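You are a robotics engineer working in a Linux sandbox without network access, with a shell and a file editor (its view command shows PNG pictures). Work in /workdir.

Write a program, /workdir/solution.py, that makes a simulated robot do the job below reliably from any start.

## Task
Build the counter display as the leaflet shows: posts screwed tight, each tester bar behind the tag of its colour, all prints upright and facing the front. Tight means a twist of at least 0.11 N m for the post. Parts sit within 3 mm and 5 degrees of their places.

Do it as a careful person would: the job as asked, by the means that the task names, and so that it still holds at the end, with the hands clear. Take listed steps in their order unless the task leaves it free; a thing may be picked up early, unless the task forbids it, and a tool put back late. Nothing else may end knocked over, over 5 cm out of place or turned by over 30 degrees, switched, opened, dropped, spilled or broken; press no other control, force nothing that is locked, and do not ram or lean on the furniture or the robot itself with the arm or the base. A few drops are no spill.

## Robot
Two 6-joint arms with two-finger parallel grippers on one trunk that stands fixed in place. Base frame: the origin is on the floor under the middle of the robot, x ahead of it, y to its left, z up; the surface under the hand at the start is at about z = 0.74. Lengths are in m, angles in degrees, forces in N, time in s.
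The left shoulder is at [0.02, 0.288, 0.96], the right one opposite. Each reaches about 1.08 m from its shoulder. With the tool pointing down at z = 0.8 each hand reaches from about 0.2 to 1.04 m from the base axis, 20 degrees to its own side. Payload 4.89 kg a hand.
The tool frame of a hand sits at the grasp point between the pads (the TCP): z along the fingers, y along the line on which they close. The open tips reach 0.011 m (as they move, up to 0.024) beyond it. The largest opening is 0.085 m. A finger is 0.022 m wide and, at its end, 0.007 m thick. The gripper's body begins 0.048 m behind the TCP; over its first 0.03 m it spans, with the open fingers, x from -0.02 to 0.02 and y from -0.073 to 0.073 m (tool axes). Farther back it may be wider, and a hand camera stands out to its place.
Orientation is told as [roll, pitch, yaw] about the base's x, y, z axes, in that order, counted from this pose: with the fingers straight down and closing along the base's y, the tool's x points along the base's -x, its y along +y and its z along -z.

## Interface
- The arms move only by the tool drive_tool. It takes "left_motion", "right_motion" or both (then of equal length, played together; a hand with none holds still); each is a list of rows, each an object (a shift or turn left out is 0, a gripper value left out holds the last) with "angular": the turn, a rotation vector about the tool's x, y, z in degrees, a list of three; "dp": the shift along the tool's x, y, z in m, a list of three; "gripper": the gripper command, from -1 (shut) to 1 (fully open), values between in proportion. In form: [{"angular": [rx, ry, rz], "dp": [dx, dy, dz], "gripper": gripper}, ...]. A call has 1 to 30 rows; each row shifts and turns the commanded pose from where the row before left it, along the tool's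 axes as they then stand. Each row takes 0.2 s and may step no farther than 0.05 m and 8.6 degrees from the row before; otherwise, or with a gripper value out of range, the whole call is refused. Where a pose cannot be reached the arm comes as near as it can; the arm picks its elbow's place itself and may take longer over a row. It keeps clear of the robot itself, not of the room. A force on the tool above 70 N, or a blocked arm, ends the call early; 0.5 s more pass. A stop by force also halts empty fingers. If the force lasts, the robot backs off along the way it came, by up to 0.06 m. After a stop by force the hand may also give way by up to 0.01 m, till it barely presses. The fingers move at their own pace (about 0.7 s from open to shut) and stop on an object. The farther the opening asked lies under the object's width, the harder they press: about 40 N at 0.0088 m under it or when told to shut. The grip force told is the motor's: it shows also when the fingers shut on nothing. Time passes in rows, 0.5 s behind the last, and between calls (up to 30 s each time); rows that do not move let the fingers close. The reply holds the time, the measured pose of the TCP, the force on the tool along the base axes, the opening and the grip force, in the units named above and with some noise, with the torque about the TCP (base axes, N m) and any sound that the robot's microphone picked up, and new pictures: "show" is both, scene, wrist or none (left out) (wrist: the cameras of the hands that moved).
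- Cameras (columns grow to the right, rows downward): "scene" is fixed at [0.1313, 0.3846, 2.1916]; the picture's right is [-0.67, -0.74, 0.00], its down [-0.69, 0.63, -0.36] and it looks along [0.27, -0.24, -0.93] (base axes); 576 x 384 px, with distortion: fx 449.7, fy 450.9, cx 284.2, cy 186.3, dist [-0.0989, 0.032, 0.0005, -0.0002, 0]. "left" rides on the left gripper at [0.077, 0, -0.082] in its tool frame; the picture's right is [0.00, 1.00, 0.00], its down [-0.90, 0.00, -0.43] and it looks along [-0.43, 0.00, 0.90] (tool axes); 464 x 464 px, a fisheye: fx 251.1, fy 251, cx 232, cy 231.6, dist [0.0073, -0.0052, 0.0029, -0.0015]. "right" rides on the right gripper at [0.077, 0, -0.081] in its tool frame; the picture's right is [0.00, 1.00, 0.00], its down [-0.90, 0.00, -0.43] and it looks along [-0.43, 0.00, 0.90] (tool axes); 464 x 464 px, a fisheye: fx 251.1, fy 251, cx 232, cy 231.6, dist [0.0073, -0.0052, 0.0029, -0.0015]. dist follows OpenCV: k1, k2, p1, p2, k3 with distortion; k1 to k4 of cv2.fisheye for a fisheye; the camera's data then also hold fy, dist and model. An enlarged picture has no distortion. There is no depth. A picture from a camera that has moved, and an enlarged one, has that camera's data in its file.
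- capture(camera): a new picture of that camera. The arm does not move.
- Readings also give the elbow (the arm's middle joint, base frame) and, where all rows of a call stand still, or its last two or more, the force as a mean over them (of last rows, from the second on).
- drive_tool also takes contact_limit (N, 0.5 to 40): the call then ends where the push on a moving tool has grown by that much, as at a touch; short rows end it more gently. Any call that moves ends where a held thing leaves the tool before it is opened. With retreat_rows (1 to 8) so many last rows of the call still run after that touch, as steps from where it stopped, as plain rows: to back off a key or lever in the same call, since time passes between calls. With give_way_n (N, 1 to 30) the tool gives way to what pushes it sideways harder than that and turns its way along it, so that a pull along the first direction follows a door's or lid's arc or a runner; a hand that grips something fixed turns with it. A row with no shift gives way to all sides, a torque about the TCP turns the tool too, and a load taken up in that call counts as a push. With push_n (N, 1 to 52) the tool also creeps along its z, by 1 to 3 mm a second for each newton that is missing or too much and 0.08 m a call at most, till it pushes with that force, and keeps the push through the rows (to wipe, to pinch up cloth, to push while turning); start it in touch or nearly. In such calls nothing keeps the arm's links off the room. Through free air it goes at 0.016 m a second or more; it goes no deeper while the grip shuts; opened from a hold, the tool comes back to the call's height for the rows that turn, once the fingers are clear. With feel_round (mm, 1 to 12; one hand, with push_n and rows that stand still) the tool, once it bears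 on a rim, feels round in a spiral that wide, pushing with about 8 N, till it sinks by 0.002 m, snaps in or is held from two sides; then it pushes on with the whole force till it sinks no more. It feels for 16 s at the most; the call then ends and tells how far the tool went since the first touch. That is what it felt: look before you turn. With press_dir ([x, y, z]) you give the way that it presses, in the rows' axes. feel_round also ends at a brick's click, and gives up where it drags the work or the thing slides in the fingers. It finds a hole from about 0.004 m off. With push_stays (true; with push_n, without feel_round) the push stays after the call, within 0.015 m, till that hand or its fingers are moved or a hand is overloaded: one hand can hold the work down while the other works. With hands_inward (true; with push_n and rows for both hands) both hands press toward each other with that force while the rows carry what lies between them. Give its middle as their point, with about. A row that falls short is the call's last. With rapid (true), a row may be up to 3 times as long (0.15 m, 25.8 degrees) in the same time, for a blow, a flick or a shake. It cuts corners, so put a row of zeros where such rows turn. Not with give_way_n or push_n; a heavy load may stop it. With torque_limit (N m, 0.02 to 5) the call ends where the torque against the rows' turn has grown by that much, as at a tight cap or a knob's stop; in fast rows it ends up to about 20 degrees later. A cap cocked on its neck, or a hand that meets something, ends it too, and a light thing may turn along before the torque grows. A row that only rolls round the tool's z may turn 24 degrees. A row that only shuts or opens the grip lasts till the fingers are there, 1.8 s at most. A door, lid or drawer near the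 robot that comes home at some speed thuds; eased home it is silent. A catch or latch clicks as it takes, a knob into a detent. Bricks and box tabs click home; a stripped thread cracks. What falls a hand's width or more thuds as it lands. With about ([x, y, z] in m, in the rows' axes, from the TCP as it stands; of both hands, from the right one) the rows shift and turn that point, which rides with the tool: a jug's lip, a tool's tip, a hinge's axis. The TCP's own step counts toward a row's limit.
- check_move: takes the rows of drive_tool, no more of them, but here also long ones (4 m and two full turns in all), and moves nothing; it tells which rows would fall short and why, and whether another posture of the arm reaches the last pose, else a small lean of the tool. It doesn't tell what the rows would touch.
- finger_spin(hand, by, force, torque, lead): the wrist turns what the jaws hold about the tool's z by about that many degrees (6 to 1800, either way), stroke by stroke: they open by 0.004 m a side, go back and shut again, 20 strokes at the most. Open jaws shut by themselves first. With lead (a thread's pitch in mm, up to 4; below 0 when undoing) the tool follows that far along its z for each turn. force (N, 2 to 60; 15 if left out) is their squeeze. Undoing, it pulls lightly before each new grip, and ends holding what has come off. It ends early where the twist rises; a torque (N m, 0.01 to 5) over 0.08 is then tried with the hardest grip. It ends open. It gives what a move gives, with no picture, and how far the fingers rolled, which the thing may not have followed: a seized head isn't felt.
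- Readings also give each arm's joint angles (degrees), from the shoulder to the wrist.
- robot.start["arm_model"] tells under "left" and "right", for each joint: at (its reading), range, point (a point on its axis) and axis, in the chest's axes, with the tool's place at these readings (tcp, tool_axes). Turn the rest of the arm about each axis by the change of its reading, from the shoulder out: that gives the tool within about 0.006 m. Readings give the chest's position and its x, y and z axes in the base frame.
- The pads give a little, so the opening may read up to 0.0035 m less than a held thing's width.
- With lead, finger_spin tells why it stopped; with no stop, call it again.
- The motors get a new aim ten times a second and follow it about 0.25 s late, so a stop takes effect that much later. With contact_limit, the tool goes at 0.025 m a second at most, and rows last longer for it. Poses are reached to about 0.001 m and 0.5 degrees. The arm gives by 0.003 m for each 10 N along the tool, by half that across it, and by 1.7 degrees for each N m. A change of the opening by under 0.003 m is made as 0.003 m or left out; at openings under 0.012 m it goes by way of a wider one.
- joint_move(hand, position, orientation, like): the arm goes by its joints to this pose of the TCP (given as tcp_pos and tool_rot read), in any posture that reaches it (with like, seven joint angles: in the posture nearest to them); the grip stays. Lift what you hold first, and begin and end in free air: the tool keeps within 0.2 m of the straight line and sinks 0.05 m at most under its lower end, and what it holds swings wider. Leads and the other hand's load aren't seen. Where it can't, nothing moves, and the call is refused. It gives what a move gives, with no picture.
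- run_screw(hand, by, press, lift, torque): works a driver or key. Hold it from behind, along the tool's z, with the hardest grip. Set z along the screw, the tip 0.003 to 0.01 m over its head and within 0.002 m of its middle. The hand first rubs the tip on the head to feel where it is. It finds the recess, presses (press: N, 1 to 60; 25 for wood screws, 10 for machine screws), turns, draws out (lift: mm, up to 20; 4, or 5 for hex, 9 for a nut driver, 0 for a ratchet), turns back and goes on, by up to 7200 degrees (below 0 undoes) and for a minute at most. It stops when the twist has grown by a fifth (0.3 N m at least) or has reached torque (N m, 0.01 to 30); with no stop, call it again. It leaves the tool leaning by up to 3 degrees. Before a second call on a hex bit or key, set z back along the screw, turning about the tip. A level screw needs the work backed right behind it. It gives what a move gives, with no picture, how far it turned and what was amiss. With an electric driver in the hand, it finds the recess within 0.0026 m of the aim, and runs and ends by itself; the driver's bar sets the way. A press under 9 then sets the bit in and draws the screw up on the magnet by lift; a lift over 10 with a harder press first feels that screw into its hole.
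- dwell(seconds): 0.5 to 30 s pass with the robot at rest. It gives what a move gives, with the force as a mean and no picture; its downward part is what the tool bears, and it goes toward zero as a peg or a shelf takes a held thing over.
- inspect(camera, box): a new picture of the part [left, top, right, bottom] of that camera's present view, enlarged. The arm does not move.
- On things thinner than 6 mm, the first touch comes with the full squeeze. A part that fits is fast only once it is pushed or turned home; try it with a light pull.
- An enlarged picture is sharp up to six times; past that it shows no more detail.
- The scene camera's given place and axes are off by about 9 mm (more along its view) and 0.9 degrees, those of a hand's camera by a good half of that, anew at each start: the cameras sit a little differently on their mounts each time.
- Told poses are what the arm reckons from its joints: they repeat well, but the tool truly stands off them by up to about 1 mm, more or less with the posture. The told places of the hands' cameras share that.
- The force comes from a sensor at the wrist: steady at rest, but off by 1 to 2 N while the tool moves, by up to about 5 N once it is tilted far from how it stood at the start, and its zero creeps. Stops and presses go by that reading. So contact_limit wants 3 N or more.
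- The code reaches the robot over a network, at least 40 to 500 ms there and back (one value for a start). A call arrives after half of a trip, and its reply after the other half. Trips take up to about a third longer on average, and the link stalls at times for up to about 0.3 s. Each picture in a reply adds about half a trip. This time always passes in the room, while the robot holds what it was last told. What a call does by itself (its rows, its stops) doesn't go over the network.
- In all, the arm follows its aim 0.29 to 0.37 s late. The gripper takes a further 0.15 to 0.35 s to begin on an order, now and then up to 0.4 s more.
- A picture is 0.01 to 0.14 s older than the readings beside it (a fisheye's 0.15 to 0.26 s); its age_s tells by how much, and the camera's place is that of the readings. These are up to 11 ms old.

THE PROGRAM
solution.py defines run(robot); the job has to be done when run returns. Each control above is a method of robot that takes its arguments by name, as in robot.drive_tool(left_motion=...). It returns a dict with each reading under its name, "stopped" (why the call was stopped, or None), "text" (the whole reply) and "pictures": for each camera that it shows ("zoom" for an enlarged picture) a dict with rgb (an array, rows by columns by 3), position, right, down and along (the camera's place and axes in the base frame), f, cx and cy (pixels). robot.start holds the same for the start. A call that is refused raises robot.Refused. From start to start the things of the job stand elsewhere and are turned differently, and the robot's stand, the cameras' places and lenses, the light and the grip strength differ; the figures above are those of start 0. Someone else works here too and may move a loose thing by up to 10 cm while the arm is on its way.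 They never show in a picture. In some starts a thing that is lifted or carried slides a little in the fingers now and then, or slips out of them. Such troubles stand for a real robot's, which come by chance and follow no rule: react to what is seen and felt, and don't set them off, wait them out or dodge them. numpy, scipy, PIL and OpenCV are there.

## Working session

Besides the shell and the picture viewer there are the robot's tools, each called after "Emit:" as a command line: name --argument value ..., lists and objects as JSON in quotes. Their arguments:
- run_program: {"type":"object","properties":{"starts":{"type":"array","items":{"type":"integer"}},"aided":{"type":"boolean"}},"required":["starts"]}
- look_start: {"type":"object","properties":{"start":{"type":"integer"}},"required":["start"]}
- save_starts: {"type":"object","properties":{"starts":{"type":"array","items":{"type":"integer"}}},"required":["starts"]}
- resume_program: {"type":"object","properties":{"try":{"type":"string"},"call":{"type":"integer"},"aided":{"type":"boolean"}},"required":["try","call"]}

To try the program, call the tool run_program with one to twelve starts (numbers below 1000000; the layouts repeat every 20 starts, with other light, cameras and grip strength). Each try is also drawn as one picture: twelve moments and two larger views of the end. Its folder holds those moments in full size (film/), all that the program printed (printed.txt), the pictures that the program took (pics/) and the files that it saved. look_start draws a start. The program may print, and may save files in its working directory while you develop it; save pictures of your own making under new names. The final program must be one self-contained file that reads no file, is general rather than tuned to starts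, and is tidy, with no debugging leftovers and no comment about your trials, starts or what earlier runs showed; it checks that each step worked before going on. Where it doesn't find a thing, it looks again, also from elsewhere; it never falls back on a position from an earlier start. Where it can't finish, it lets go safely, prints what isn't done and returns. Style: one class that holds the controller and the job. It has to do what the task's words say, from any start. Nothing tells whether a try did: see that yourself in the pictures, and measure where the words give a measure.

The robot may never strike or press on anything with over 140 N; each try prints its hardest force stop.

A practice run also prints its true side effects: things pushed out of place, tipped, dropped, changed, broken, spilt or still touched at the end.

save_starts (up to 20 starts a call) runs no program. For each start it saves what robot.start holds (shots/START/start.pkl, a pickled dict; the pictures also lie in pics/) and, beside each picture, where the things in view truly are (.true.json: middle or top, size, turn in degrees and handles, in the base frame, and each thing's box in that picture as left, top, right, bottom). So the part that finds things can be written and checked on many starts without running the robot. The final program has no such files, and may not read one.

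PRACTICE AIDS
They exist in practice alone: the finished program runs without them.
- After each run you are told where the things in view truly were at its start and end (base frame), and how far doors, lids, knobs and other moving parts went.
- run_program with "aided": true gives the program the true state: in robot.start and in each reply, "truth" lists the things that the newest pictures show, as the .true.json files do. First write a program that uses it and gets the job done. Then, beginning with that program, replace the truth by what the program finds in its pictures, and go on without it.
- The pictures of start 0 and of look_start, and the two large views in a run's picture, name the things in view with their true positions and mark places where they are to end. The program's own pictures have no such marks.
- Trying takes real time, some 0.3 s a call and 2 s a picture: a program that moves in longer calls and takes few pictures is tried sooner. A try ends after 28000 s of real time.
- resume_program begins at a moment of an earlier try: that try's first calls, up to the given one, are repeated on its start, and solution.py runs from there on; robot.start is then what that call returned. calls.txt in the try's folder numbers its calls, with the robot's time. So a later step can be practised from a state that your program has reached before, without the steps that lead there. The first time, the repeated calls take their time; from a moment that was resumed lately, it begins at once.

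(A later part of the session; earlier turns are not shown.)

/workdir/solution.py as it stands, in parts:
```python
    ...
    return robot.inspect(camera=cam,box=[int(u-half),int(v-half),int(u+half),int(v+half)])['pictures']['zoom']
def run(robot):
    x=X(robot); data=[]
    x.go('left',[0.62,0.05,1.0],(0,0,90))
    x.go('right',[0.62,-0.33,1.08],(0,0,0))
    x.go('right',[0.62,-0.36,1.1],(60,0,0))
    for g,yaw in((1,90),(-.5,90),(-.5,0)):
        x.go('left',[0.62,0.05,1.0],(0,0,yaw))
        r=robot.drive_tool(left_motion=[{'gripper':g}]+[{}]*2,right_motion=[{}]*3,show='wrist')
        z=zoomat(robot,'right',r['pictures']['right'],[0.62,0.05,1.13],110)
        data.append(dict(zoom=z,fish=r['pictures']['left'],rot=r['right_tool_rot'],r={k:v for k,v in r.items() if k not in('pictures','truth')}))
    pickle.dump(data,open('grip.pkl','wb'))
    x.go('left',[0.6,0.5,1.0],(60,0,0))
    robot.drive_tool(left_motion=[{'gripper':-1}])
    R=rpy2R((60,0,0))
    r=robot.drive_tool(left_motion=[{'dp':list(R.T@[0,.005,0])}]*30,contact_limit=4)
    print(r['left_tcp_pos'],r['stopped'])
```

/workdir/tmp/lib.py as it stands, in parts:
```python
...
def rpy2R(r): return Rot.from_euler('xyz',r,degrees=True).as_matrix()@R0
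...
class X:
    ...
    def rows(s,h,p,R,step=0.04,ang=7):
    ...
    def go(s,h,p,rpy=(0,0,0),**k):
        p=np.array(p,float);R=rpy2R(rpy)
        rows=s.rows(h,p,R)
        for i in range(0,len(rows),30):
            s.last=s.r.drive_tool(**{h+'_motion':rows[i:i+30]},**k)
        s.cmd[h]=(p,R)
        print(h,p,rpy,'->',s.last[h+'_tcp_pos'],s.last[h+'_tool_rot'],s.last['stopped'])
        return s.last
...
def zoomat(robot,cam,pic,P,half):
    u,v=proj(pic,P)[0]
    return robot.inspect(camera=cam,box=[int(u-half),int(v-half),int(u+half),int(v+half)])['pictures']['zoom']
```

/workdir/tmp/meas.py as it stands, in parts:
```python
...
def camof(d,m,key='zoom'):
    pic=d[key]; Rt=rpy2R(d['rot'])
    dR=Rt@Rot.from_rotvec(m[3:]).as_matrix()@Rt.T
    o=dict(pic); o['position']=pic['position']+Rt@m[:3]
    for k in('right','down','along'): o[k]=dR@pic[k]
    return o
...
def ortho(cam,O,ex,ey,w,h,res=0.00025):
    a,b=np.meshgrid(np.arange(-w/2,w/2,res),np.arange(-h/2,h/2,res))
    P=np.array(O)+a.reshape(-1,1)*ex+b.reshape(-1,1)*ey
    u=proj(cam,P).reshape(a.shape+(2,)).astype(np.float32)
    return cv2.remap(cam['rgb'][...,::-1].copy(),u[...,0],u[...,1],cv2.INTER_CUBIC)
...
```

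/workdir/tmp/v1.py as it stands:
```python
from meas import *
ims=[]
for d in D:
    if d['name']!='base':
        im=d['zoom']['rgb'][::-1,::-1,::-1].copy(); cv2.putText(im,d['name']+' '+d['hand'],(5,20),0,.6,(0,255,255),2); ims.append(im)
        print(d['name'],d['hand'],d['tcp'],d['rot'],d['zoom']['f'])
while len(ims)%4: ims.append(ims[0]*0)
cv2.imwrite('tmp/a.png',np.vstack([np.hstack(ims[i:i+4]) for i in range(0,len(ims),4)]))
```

View /workdir/tmp/a.png

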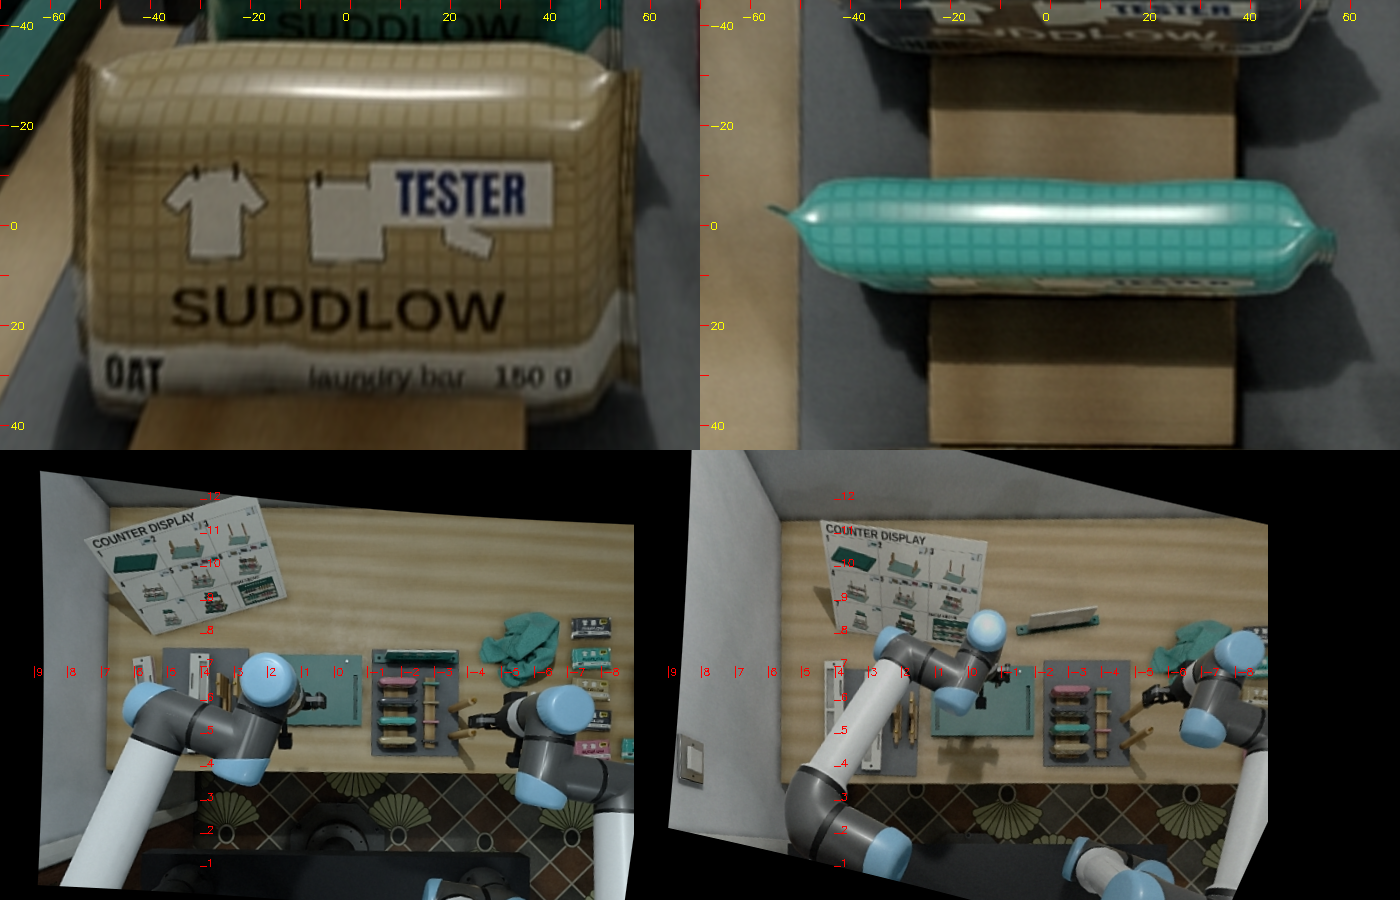

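```bash
cd /workdir && echo $PYTHONPATH && python3 tmp/v1.py
```

```text
cheek left [0.5941, 0.258, 0.9338] [-0.1, 0.1, -0.3] 515.2
cheek left [0.5942, 0.1809, 0.9105] [34.8, 0.0, 0.0] 515.2
cheek left [0.5944, 0.3248, 0.9162] [-30.1, 0.2, -0.3] 516.4
cheek left [0.5593, 0.2713, 0.9385] [0.2, -9.9, 79.8] 515.2
shelf left [0.6196, 0.3561, 0.9655] [-0.3, 10.2, -0.1] 328.0
shelf left [0.5644, 0.3339, 0.9727] [-0.3, 0.1, -79.9] 326.4
shelf left [0.5578, 0.3413, 0.9729] [0.1, -9.9, 79.7] 325.4
goods right [0.5463, -0.2698, 1.0215] [0.0, 0.0, -0.2] 503.7
goods right [0.5324, -0.2539, 1.0215] [0.0, 0.0, 79.8] 503.7
goods right [0.5322, -0.2863, 1.0213] [0.1, -0.1, -80.2] 500.9
post right [0.5256, -0.3912, 1.0405] [0.2, -0.1, 0.0] 569.0
post right [0.4938, -0.4054, 1.052] [0.1, -19.8, 69.7] 600.5
post right [0.4943, -0.3768, 1.052] [0.4, -20.1, -70.2] 601.2
header right [0.8078, -0.3449, 0.9977] [0.3, 0.0, -12.2] 389.5
header right [0.7941, -0.3197, 0.9981] [0.2, 0.0, 69.8] 388.5
header right [0.7862, -0.3622, 0.9976] [0.0, 0.0, -90.2] 389.7
```

View /workdir/tmp/a.png

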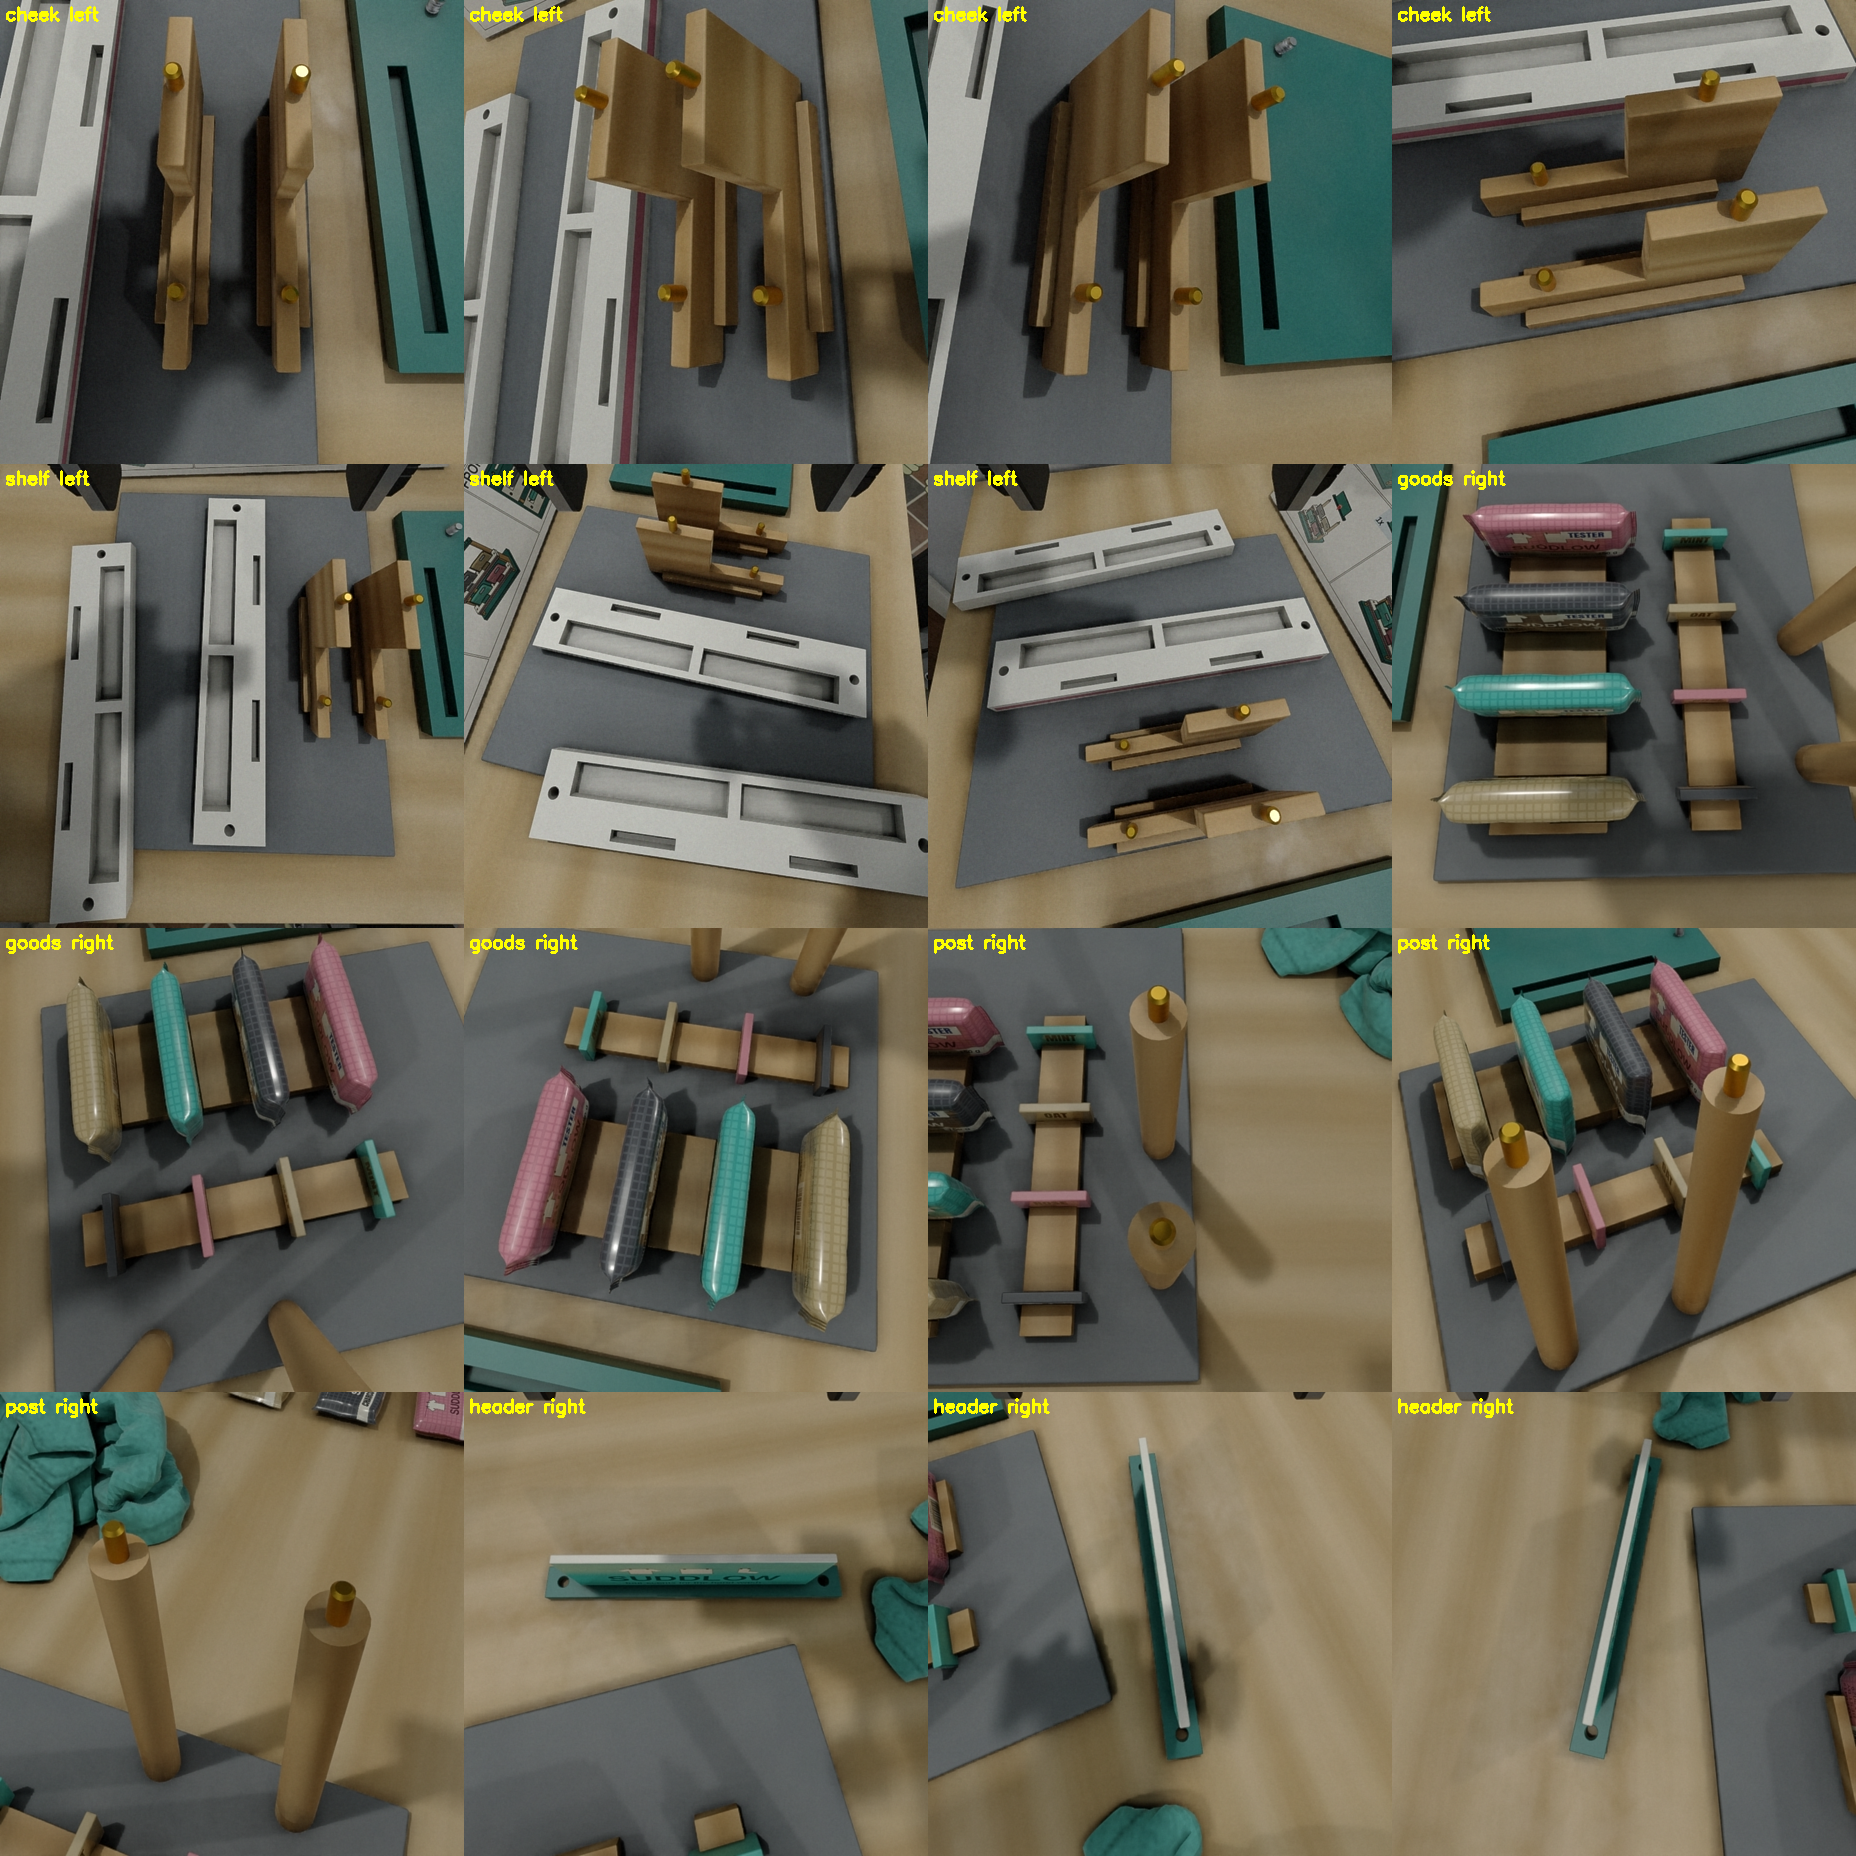

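```bash
cd /workdir && cat tmp/m4.py tmp/m5.py; python3 -c "
import pickle;print(pickle.load(open('tmp/mount0.pkl','rb')))"; ls runs/004_start0/pics/*.png | tr '\n' ' '; cat tmp/tile.py
```

```text
from meas import *
BASE=cat(samp(rect(-.104,.104,-.155,.155,0),30),samp(rect(-.0885,.0445,.1305,.1415,0)+rect(-.0885,.0445,-.1305,-.1415,0),10))
def grid_fit(d,PT,p0,rng=.012):
    cam=camof(d,np.zeros(6))
    g=cv2.GaussianBlur(d['zoom']['rgb'],(0,0),1)
    dt=cv2.distanceTransform(255-cv2.Canny(g,20,40),cv2.DIST_L2,3)
    rs=np.random.default_rng(0); P=np.array(p0)[None]; sd=np.array([rng,rng,rng,.02])
    for sg in(6,4,2.5,1.5,1):
        C=P[rs.integers(len(P),size=1500)]+rs.normal(size=(1500,4))*sd*sg/9
        S=[]
        for c in C:
            u=np.clip(proj(cam,place((PT[0][::2],PT[1][::2]),c)[0]).round().astype(int),0,463); S.append(np.exp(-.5*(dt[u[:,1],u[:,0]]/sg)**2).mean())
        P=C[np.argsort(S)[-10:]]
    return P[-1]
res={}
for h in('left','right'):
    VV=V('base',h); M=[]
    for d in VV:
        p=grid_fit(d,BASE,[.593,.03,.758,0])
        m=lambda y,d:(camof(d,np.zeros(6)),)+place(BASE,y)
        y=fit([d],m,list(p)+[0,0],(3,2,2)); print(y*1000)
        M.append(search(d,*m(y,d),2))
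    def r(x): return np.concatenate([((proj(camof(d,x[:6]),place(BASE,x[6:])[0])-q)*n).sum(1)[ok] for d,(q,n,ok) in zip(VV,M)]+[x[:6]*10])
    s=least_squares(r,[0]*6+[.593,.03,.758,0],loss='cauchy',f_scale=.5,x_scale=1e-3); print(h,s.x*1000,np.median(abs(s.fun)))
    res[h]=s.x
    for d in VV: print(d['rot'],fit([d],lambda y,d:(camof(d,s.x[:6]),)+place(BASE,y),s.x[6:],(3,2),False)*1000)
pickle.dump(res,open('tmp/mount0.pkl','wb'))
from meas import *
M={h:v[:6] for h,v in pickle.load(open('tmp/mount0.pkl','rb')).items()}
C=lambda d:camof(d,M[d['hand']])
def show(n,x,k): print(n,x[:k]*1000,'|',x[k:]*1000)
# shelf: x back, y left
def shelf(x,d):
    pa,pb,pc,pd,sa,sb,sc,sd,hx,hy,hr=x[6:]
    E=samp(rect(-.028,.028,-.146,.146,0),14)
    for s in(1,-1): E=cat(E,samp(rect(pa,pb,s*pc,s*pd,0)+rect(sa,sb,s*sc,s*sd,0),6),circ(hx,s*hy,0,hr))
    return (C(d),)+place(E,x[:6])
x=fit(V('shelf'),shelf,[.5597,.3545,.7655,np.radians(88.7),0,0,-.0005,.0218,.005,.123,-.024,-.017,.0405,.0875,-.0005,.136,.004],(3,2,2)); show('shelf',x,6)
draw(V('shelf'),shelf,x,'tmp/a.png')
def cheek(x,d):
    a,b,c,zl,zh,w,p1,p2,pr,ph=x[6:]
    E=cat(samp(rect(a,b,-w,w,zl)[0:4],8),samp(rect(b,c,-w,w,zh),8),circ(p1,0,zl+ph,pr),circ(p2,0,zh+ph,pr))
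    return (C(d),)+place(E,x[:6])
x=fit(V('cheek'),cheek,[.5575,.2808,.7495,np.radians(-1),0,0,-.066,.0035,.066,.028,.088,.005,-.036,.035,.0025,.014],(5,3,2,2)); show('cheek',x,6)
draw(V('cheek'),cheek,x,'tmp/b.png',2,1.6)
def header(x,d):
    zr,zt,w,l,hy,hr=x[6:]
    E=cat(samp(rect(-.013,.013,-.124,.124,zr),14),samp(rect(-w,w,-l,l,zt),14),circ(0,hy,zr,hr),circ(0,-hy,zr,hr))
    return (C(d),)+place(E,x[:6])
x=fit(V('header'),header,[.788,-.340,.741,np.radians(-12),0,0,.012,.091,.0025,.093,.11,.0045],(5,3,2,2)); show('header',x,6)
draw(V('header'),header,x,'tmp/c.png')
def stud(x,d):
    b=pickle.load(open('tmp/mount0.pkl','rb'))[d['hand']][6:]
    return (C(d),)+place(cat(circ(x[0],x[1],x[2],x[3]),circ(x[0],-x[1],x[2],x[3])),b)
show('stud',fit(V('base'),stud,[.080,.11,.014,.0033],(3,2,1.5)),0)
def post(x,d):
    return (C(d),)+cat(circ(x[0],x[1],x[4],x[5],30),circ(x[2],x[3],x[4],x[5],30),circ(x[0],x[1],x[6],x[7]),circ(x[2],x[3],x[6],x[7]))
x=fit(V('post'),post,[.463,-.392,.543,-.391,.941,.011,.955,.003],(5,3,2,2)); show('post',x,0)
draw(V('post'),post,x,'tmp/d.png')
{'left': array([-1.35755195e-03,  5.70120728e-04, -7.11471857e-03, -4.08747071e-03,
        1.15532821e-02, -3.52159518e-03,  5.92677879e-01,  2.95159098e-02,
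        7.57435642e-01, -2.06331406e-03]), 'right': array([ 5.61340191e-03,  1.04327270e-03, -6.65160110e-03,  1.53287642e-03,
        7.29545960e-03, -2.48477017e-04,  5.93675776e-01,  3.03688176e-02,
        7.58999541e-01, -2.11677385e-03])}
runs/004_start0/pics/000_left.png runs/004_start0/pics/000_right.png runs/004_start0/pics/000_scene.png runs/004_start0/pics/002_left.png runs/004_start0/pics/003_zoom.png runs/004_start0/pics/004_zoom.png runs/004_start0/pics/005_zoom.png runs/004_start0/pics/006_zoom.png runs/004_start0/pics/007_zoom.png runs/004_start0/pics/008_zoom.png runs/004_start0/pics/009_zoom.png runs/004_start0/pics/010_zoom.png runs/004_start0/pics/011_zoom.png runs/004_start0/pics/014_left.png runs/004_start0/pics/015_zoom.png runs/004_start0/pics/016_zoom.png runs/004_start0/pics/017_zoom.png runs/004_start0/pics/019_left.png runs/004_start0/pics/020_zoom.png runs/004_start0/pics/023_left.png runs/004_start0/pics/024_zoom.png runs/004_start0/pics/025_zoom.png runs/004_start0/pics/028_right.png runs/004_start0/pics/029_zoom.png runs/004_start0/pics/030_zoom.png runs/004_start0/pics/031_zoom.png import cv2,glob,numpy as np,sys
# usage: tile.py out cols rot files...
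out,cols,rot=sys.argv[1],int(sys.argv[2]),int(sys.argv[3]); fs=sys.argv[4:]
ims=[]
for f in fs:
    im=cv2.imread(f)
    if rot: im=cv2.rotate(im,cv2.ROTATE_180)
    cv2.putText(im,f.split('/')[-1][:-4],(3,12),0,0.4,(0,255,255),1)
    ims.append(im)
H=max(i.shape[0] for i in ims);W=max(i.shape[1] for i in ims)
ims=[cv2.copyMakeBorder(i,0,H-i.shape[0],0,W-i.shape[1],0) for i in ims]
while len(ims)%cols: ims.append(np.zeros_like(ims[0]))
cv2.imwrite(out,np.vstack([np.hstack(ims[i:i+cols]) for i in range(0,len(ims),cols)]))
```

```bash
cd /workdir && python3 tmp/m5.py; python3 tmp/tile.py tmp/a.png 3 1 runs/004_start0/pics/00{3,4,5,6,7,8,9}_zoom.png runs/004_start0/pics/01{0,1}_zoom.png
```

```text
n 569 med 0.121 inl 0.99
shelf [ 559.45  354.61  765.6  1547.56   -1.25   -2.51] | [ -0.42  22.22   4.61 123.47 -23.52 -16.76  40.53  87.58  -0.08 136.05   3.88]
n 391 med 0.457 inl 0.71
cheek [557.97 280.68 749.15 -27.5   -1.88   0.21] | [-65.92   4.24  65.88  27.8   87.84   4.83 -37.02  35.81   2.25  14.99]
n 415 med 0.184 inl 0.88
header [ 788.12 -341.08  740.53 -210.93    2.85   -1.44] | [ 11.47  91.06   2.79  95.   109.97   4.74]
n 324 med 0.134 inl 0.96
stud [] | [ 82.07 110.07  14.39   2.79]
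n 257 med 0.405 inl 0.71
post [] | [ 462.51 -392.76  542.77 -391.7   939.42   11.03  955.41    2.68]
```

View /workdir/tmp/a.png

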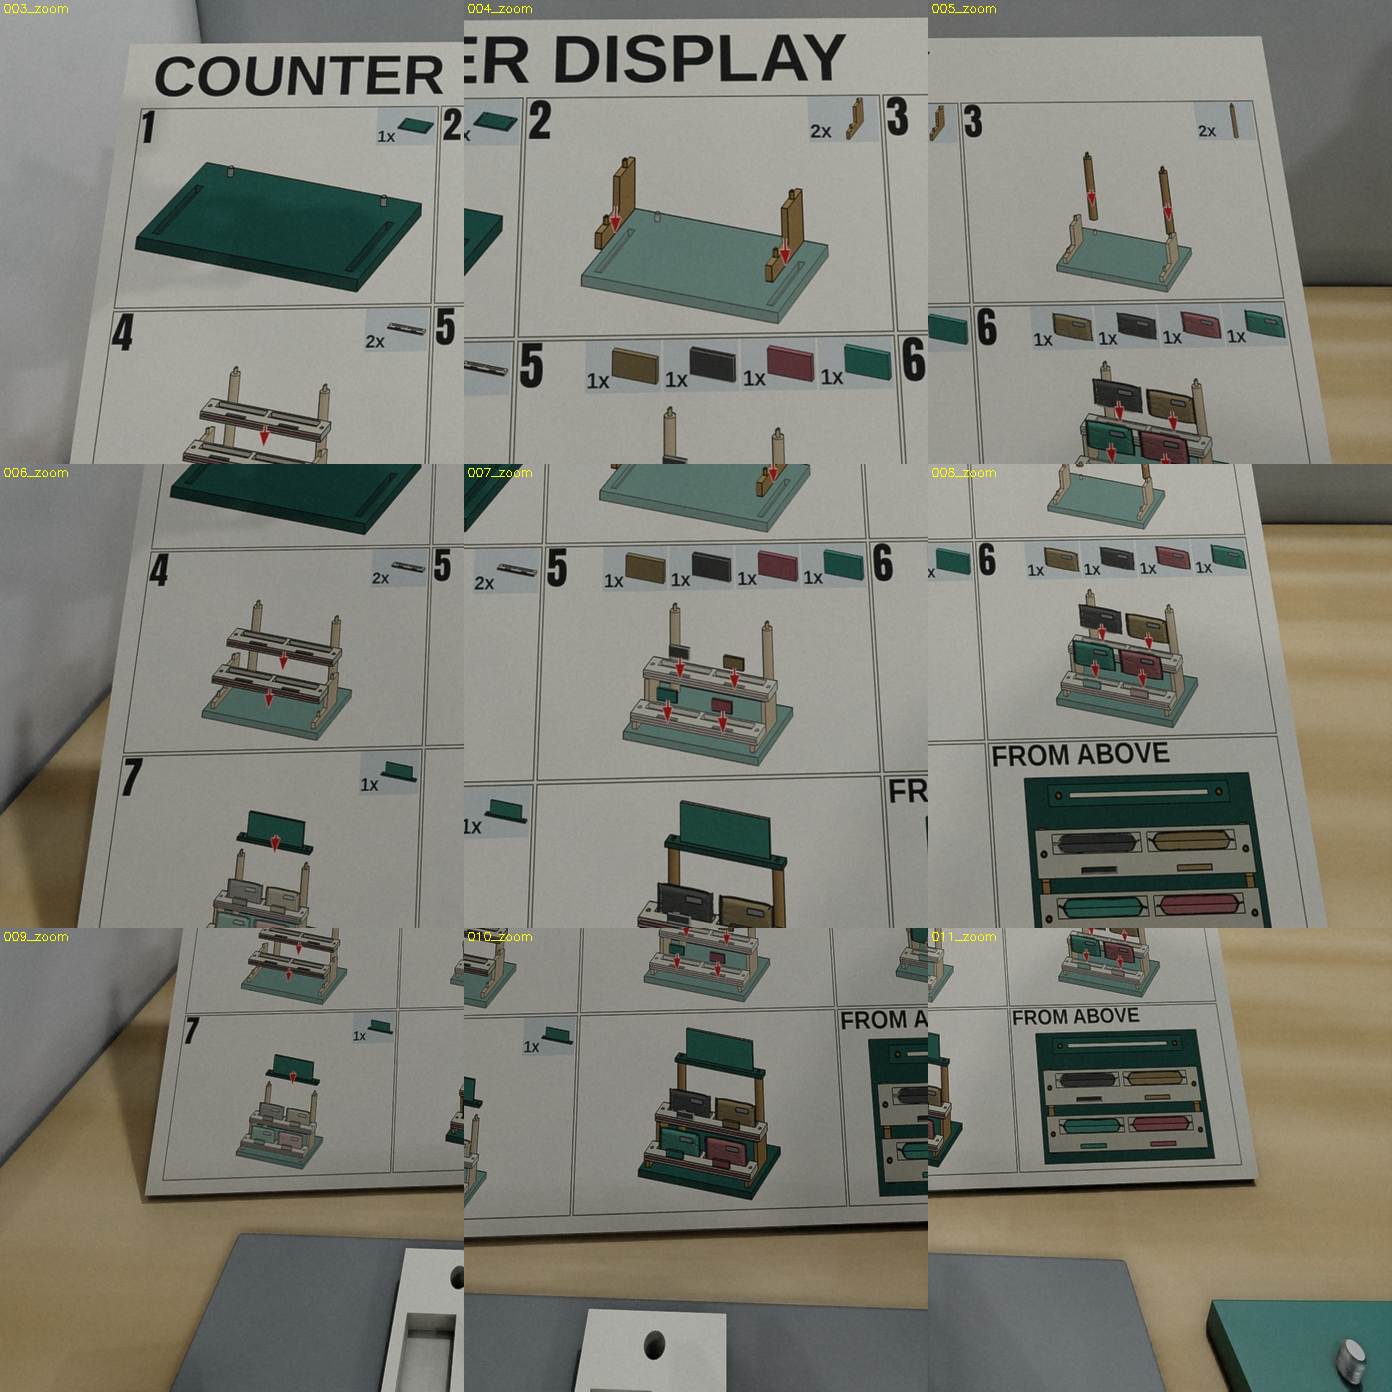

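```bash
cd /workdir && python3 - <<'E'
s=open('tmp/lib.py').read()
s=s.replace("    return robot.inspect(camera=cam,box=[int(u-half),int(v-half),int(u+half),int(v+half)])","    u=np.clip(u,half,463-half);v=np.clip(v,half,463-half)\n    return robot.inspect(camera=cam,box=[int(u-half),int(v-half),int(u+half),int(v+half)])")
open('tmp/lib.py','w').write(s)
open('solution.py','w').write(s+'''
def run(robot):
    x=X(robot); data=[]
    x.go('left',[0.62,0.05,1.0],(0,0,90))
    x.go('right',[0.62,-0.2,1.08],(0,0,0))
    x.go('right',[0.6,-0.16,1.0],(70,0,0))
    for g,yaw in((1,90),(-.3,90),(-.8,90),(-.5,0)):
        x.go('left',[0.62,0.05,1.0],(0,0,yaw))
        r=robot.drive_tool(left_motion=[{'gripper':g}]+[{}]*2,right_motion=[{}]*3,show='wrist')
        z=zoomat(robot,'right',r['pictures']['right'],[0.62,0.05,1.06],100)
        data.append(dict(zoom=z,fish=r['pictures']['left'],rot=r['right_tool_rot'],r={k:v for k,v in r.items() if k not in('pictures','truth')}))
    pickle.dump(data,open('grip.pkl','wb'))
''')
E
cat tmp/m8.py
```

```text
from meas import *
M={h:v[:6] for h,v in pickle.load(open('tmp/mount0.pkl','rb')).items()}
o=[]
for d in pickle.load(open('tmp/grip.pkl','rb')):
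    r=d['r']; cam=camof(d,M['right']); w,h,res=.36,.40,.0008
    im=ortho(cam,np.array(r['left_tcp_pos'])+[0.001,0,.16+.0015],np.array([1,0,0]),np.array([0,0,-1]),w,h,res)
    im=np.clip(255*(im/255.)**.6,0,255).astype(np.uint8)
    for k in range(-18,36,2):
        u=int(round((k*.01+w/2)/res)); v=int(round((.16-k*.01+h/2)/res))
        cv2.line(im,(u,480),(u,500),(0,0,255)); cv2.putText(im,str(k),(u-6,475),0,.3,(0,0,255)); cv2.line(im,(0,v),(12,v),(0,0,255)); cv2.putText(im,str(k),(14,v+3),0,.3,(0,0,255))
    o.append(im); print(r['left_grip_width'])
cv2.imwrite('tmp/a.png',np.hstack(o))
```

Emit:
run_program --starts '[0]' --aided true

```text
start 0: the program ran to its end; ended at 23 s after 15 calls; force stops 0; side effects: none; picture: runs/010_start0/film.png
truly, at the start (base frame, m): stepped cheek middle [0.558, 0.281, 0.801], turned -91.0 degrees; stepped cheek middle [0.557, 0.234, 0.801], turned -91.0 degrees; display shelf middle [0.512, 0.472, 0.757], turned -176.0 degrees; tester soap bar middle [0.501, -0.224, 0.78], turned -89.0 degrees; scent tag middle [0.614, -0.324, 0.763], turned -89.0 degrees; tester soap bar middle [0.613, -0.223, 0.78], turned -89.0 degrees; scent tag middle [0.502, -0.325, 0.763], turned -89.0 degrees; display shelf middle [0.56, 0.355, 0.757], turned -1.0 degrees; tester soap bar middle [0.557, -0.224, 0.78], turned -89.0 degrees; scent tag middle [0.446, -0.326, 0.763], turned -89.0 degrees; tester soap bar middle [0.445, -0.225, 0.78], turned -89.0 degrees; scent tag middle [0.558, -0.325, 0.763], turned -89.0 degrees; header sign middle [0.787, -0.341, 0.785], turned -102.0 degrees; post middle [0.462, -0.393, 0.851], turned 91.0 degrees; post middle [0.542, -0.392, 0.851], turned 91.0 degrees; display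 base middle [0.593, 0.03, 0.756], turned -90.0 degrees
truly, at the end (base frame, m): stepped cheek middle [0.558, 0.281, 0.801], turned -91.0 degrees; stepped cheek middle [0.557, 0.234, 0.801], turned -91.0 degrees; display shelf middle [0.512, 0.472, 0.757], turned -176.0 degrees; tester soap bar middle [0.501, -0.224, 0.78], turned -89.0 degrees; scent tag middle [0.614, -0.324, 0.763], turned -89.0 degrees; tester soap bar middle [0.613, -0.223, 0.78], turned -89.0 degrees; scent tag middle [0.502, -0.325, 0.763], turned -89.0 degrees; display shelf middle [0.56, 0.355, 0.757], turned -1.0 degrees; tester soap bar middle [0.557, -0.224, 0.78], turned -89.0 degrees; scent tag middle [0.446, -0.326, 0.763], turned -89.0 degrees; tester soap bar middle [0.445, -0.225, 0.78], turned -89.0 degrees; scent tag middle [0.558, -0.325, 0.763], turned -89.0 degrees; header sign middle [0.787, -0.341, 0.785], turned -102.0 degrees; post middle [0.462, -0.393, 0.851], turned 91.0 degrees; post middle [0.542, -0.392, 0.851], turned 91.0 degrees; display base middle [0.593, 0.03, 0.756], turned -90.0 degrees
left [0.62 0.05 1.  ] (0, 0, 90) -> [0.6199, 0.0498, 1.0013] [0.2, -0.1, 89.8] None
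right [ 0.62 -0.2   1.08] (0, 0, 0) -> [0.6193, -0.2002, 1.0805] [-0.2, 0.0, 0.0] None
right [ 0.6  -0.16  1.  ] (70, 0, 0) -> [0.5997, -0.1602, 1.0008] [69.8, -0.3, 0.1] None
left [0.62 0.05 1.  ] (0, 0, 90) -> [0.62, 0.05, 1.001] [0.2, -0.1, 89.7] None
left [0.62 0.05 1.  ] (0, 0, 90) -> [0.62, 0.05, 1.001] [0.1, -0.1, 89.7] None
left [0.62 0.05 1.  ] (0, 0, 90) -> [0.62, 0.05, 1.001] [0.2, -0.1, 89.7] None
left [0.62 0.05 1.  ] (0, 0, 0) -> [0.6199, 0.0498, 1.001] [0.0, -0.1, 0.0] None
```

```bash
cd /workdir && cp runs/010_start0/grip.pkl tmp/ && cat > tmp/m8.py <<'E'
from meas import *
M={h:v[:6] for h,v in pickle.load(open('tmp/mount0.pkl','rb')).items()}
o=[]
for d in pickle.load(open('tmp/grip.pkl','rb')):
    r=d['r']; cam=camof(d,M['right']); w,h,res=.24,.20,.0003
    im=ortho(cam,np.array(r['left_tcp_pos'])+[0.001,-.008,.06+.0015],np.array([1,0,0]),np.array([0,0,-1]),w,h,res)
    im=np.clip(255*(im/255.)**.5,0,255).astype(np.uint8)
    for k in range(-12,17,1):
        u=int(round((k*.01+w/2)/res)); v=int(round((.06-k*.01+h/2)/res))
        ov=im.copy(); cv2.line(ov,(u,0),(u,800),(0,0,255)); cv2.line(ov,(0,v),(800,v),(0,0,255)); im=cv2.addWeighted(im,.8,ov,.2,0)
        cv2.putText(im,str(k),(u-6,655),0,.4,(0,0,255)); cv2.putText(im,str(k),(4,v+3),0,.4,(0,0,255))
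    o.append(im); print(r['left_grip_width'])
cv2.imwrite('tmp/a.png',np.vstack([np.hstack(o[:2]),np.hstack(o[2:])]))
E
python3 tmp/m8.py
```

```text
0.0853
0.0297
0.0092
0.0213
```

View /workdir/tmp/a.png

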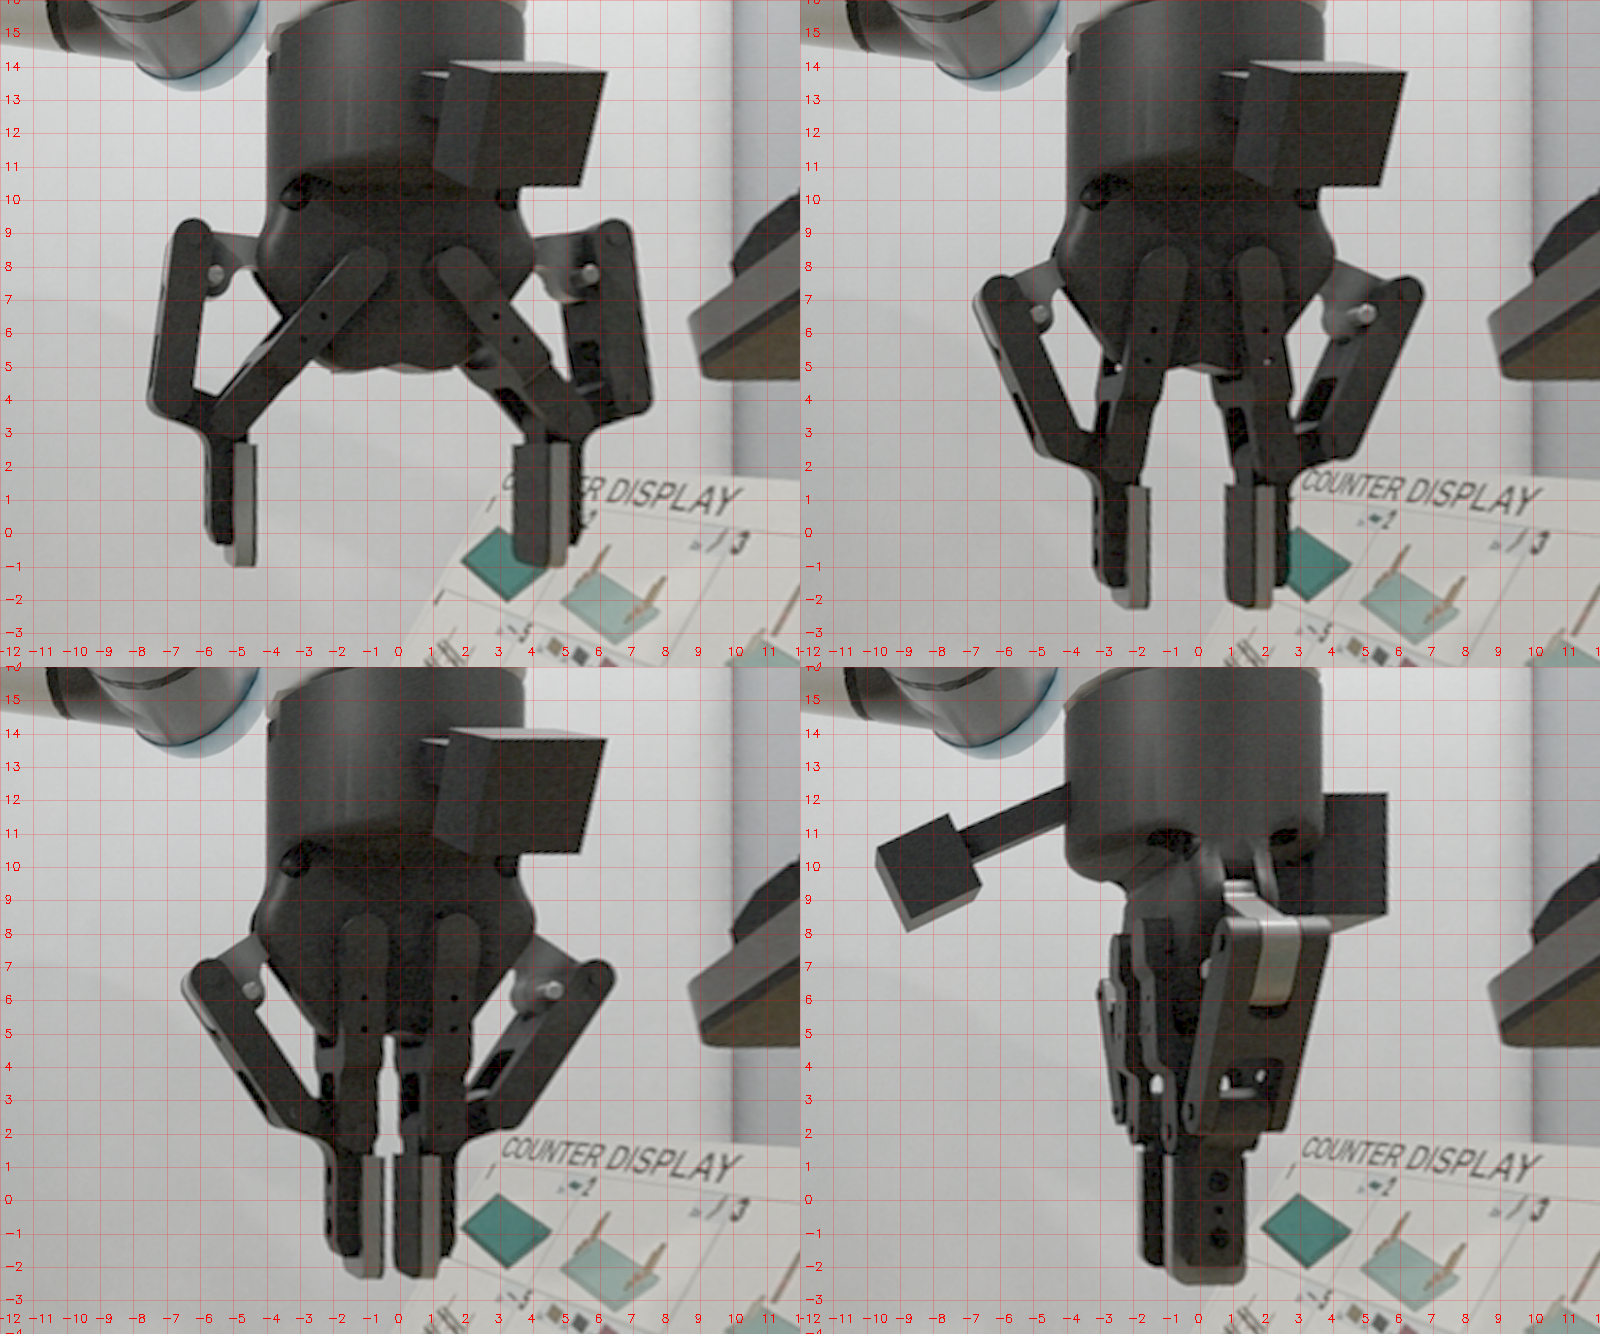

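```bash
cd /workdir && cat > tmp/exp.py <<'E'
def T(p,yaw=0,R=None):
    M=np.eye(4); M[:3,:3]=Rot.from_rotvec([0,0,yaw]).as_matrix() if R is None else R; M[:3,3]=p; return M
def tool(p,rpy=(0,0,0)): return T(p,R=rpy2R(rpy))
class Y:
    def __init__(s,robot):
        s.r=robot; s.last=robot.start; s.cmd={h:s.pose(h) for h in('left','right')}
    def pose(s,h): return tool(s.last[h+'_tcp_pos'],s.last[h+'_tool_rot'])
    def rep(s,h,tag=''):
        l=s.last; print(tag,np.array(l[h+'_tcp_pos'])*1000,l[h+'_tool_rot'],'F',l[h+'_force'],'T',l[h+'_torque'],'w',l[h+'_grip_width'],l[h+'_finger_force'],l['stopped'] and l['stopped'][:50])
    def go(s,h,M,step=.04,quiet=True,**k):
        A=s.cmd[h]; rv=Rot.from_matrix(A[:3,:3].T@M[:3,:3]).as_rotvec(degrees=True); d=M[:3,3]-A[:3,3]
        n=int(max(1,np.ceil(np.linalg.norm(d)/step),np.ceil(np.linalg.norm(rv)/7))); rows=[];Rc=A[:3,:3]
        for i in range(n):
            rows.append({'dp':list(Rc.T@d/n),'angular':list(rv/n)}); Rc=Rc@Rot.from_rotvec(rv/n,degrees=True).as_matrix()
        for i in range(0,n,30):
            s.last=s.r.drive_tool(**{h+'_motion':rows[i:i+30]},**k)
            if s.last['stopped']: break
        s.cmd[h]=s.pose(h) if s.last['stopped'] else M.copy()
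        if not quiet or s.last['stopped']: s.rep(h,'go')
    def fine(s,h,M):
        # approach from 6 mm above, then correct by what is measured
        up=T([0,0,.005]); aim=M.copy()
        for i in range(4):
            s.go(h,up@aim); s.go(h,aim); P=s.pose(h)
            e=M[:3,3]-P[:3,3]; a=Rot.from_matrix(M[:3,:3]@P[:3,:3].T).as_rotvec(degrees=True)
            if np.hypot(*e[:2])<.0003: break
            aim[:3,3]+=e*[.8,.8,.8]
        print('fine',i,(e*1000).round(2),a.round(2)); s.cmd[h]=s.cmd[h]
    def rel(s,h,d,**k): s.go(h,T(d)@s.cmd[h],**k)
    def grip(s,h,w):
        s.last=s.r.drive_tool(**{h+'_motion':[{'gripper':float(np.clip(w/.0425-1,-1,1))}]})
    def pic(s,h):
        s.r.inspect(camera=h,box=[82,164,382,464])
def truth(r,name):
    for t in r.get('truth',[]):
        if name in t['name']: print('  true',t['name'],t['centre'],t['yaw'],t['tilt'],t['foot_top_z'])
np.set_printoptions(precision=2,suppress=True,linewidth=200)
BL=T([.59268,.02952,.73944],-.00206); BR=T([.59368,.03037,.741],-.00212)
E
cat tmp/lib.py tmp/exp.py > solution.py; cat >> solution.py <<'E'
def run(robot):
    y=Y(robot); h='left'
    y.grip(h,.026)
    for dy,side in((-.047,-1),(0,1)):
        C=T([.55797,.28068,.74915],-.0275)@T([0,dy,0])
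        G=tool([.022,0,.088-.002])
        y.go(h,T([0,0,.1])@C@G); y.fine(h,T([0,0,.05])@C@G); y.rel(h,[0,0,-.05],contact_limit=5,quiet=False)
        y.grip(h,0); y.rep(h,'grip'); y.rel(h,[0,0,.12],quiet=False); y.pic(h)
        D=BL@T([-.022,side*.136,.018])
        y.go(h,T([0,0,.11])@D@G); y.fine(h,T([0,0,.004])@D@G); y.pic(h)
        y.rel(h,[0,0,-.025],step=.002,contact_limit=5,quiet=False)
        print('depth',((D@G)[2,3]-y.pose(h)[2,3])*1000)
        y.rel(h,[0,0,-.01],step=.001,contact_limit=15,quiet=False)
        print('depth',((D@G)[2,3]-y.pose(h)[2,3])*1000)
        y.grip(h,.026); y.rel(h,[0,0,.12]); truth(robot.capture(camera=h),'cheek')
    y.go(h,tool([.5,.35,1.05]))
    h='right'; y.grip(h,.05)
    P=T([.54277,-.3917,.7494]); G=tool([0,0,.19-.012])
    y.go(h,T([0,0,.1])@P@G); y.fine(h,T([0,0,.05])@P@G); y.rel(h,[0,0,-.05],quiet=False)
    y.grip(h,0); y.rep(h,'grip'); y.rel(h,[0,0,.14],quiet=False); y.pic(h)
    D=BR@T([.082,-.110,.018])
    y.go(h,T([0,0,.12])@D@G); y.fine(h,T([0,0,.02])@D@G); y.pic(h)
    y.rel(h,[0,0,-.025],step=.002,contact_limit=4,quiet=False)
    print('height',(y.pose(h)[2,3]-(D@G)[2,3])*1000)
    for i in range(3):
        y.last=robot.finger_spin(hand=h,by=720,lead=1.25,torque=.16); y.rep(h,'spin'); print(y.last['text'][:400]); print('height',(y.pose(h)[2,3]-(D@G)[2,3])*1000)
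        truth(robot.capture(camera=h),'post')
E
```

```text
(no output)
```

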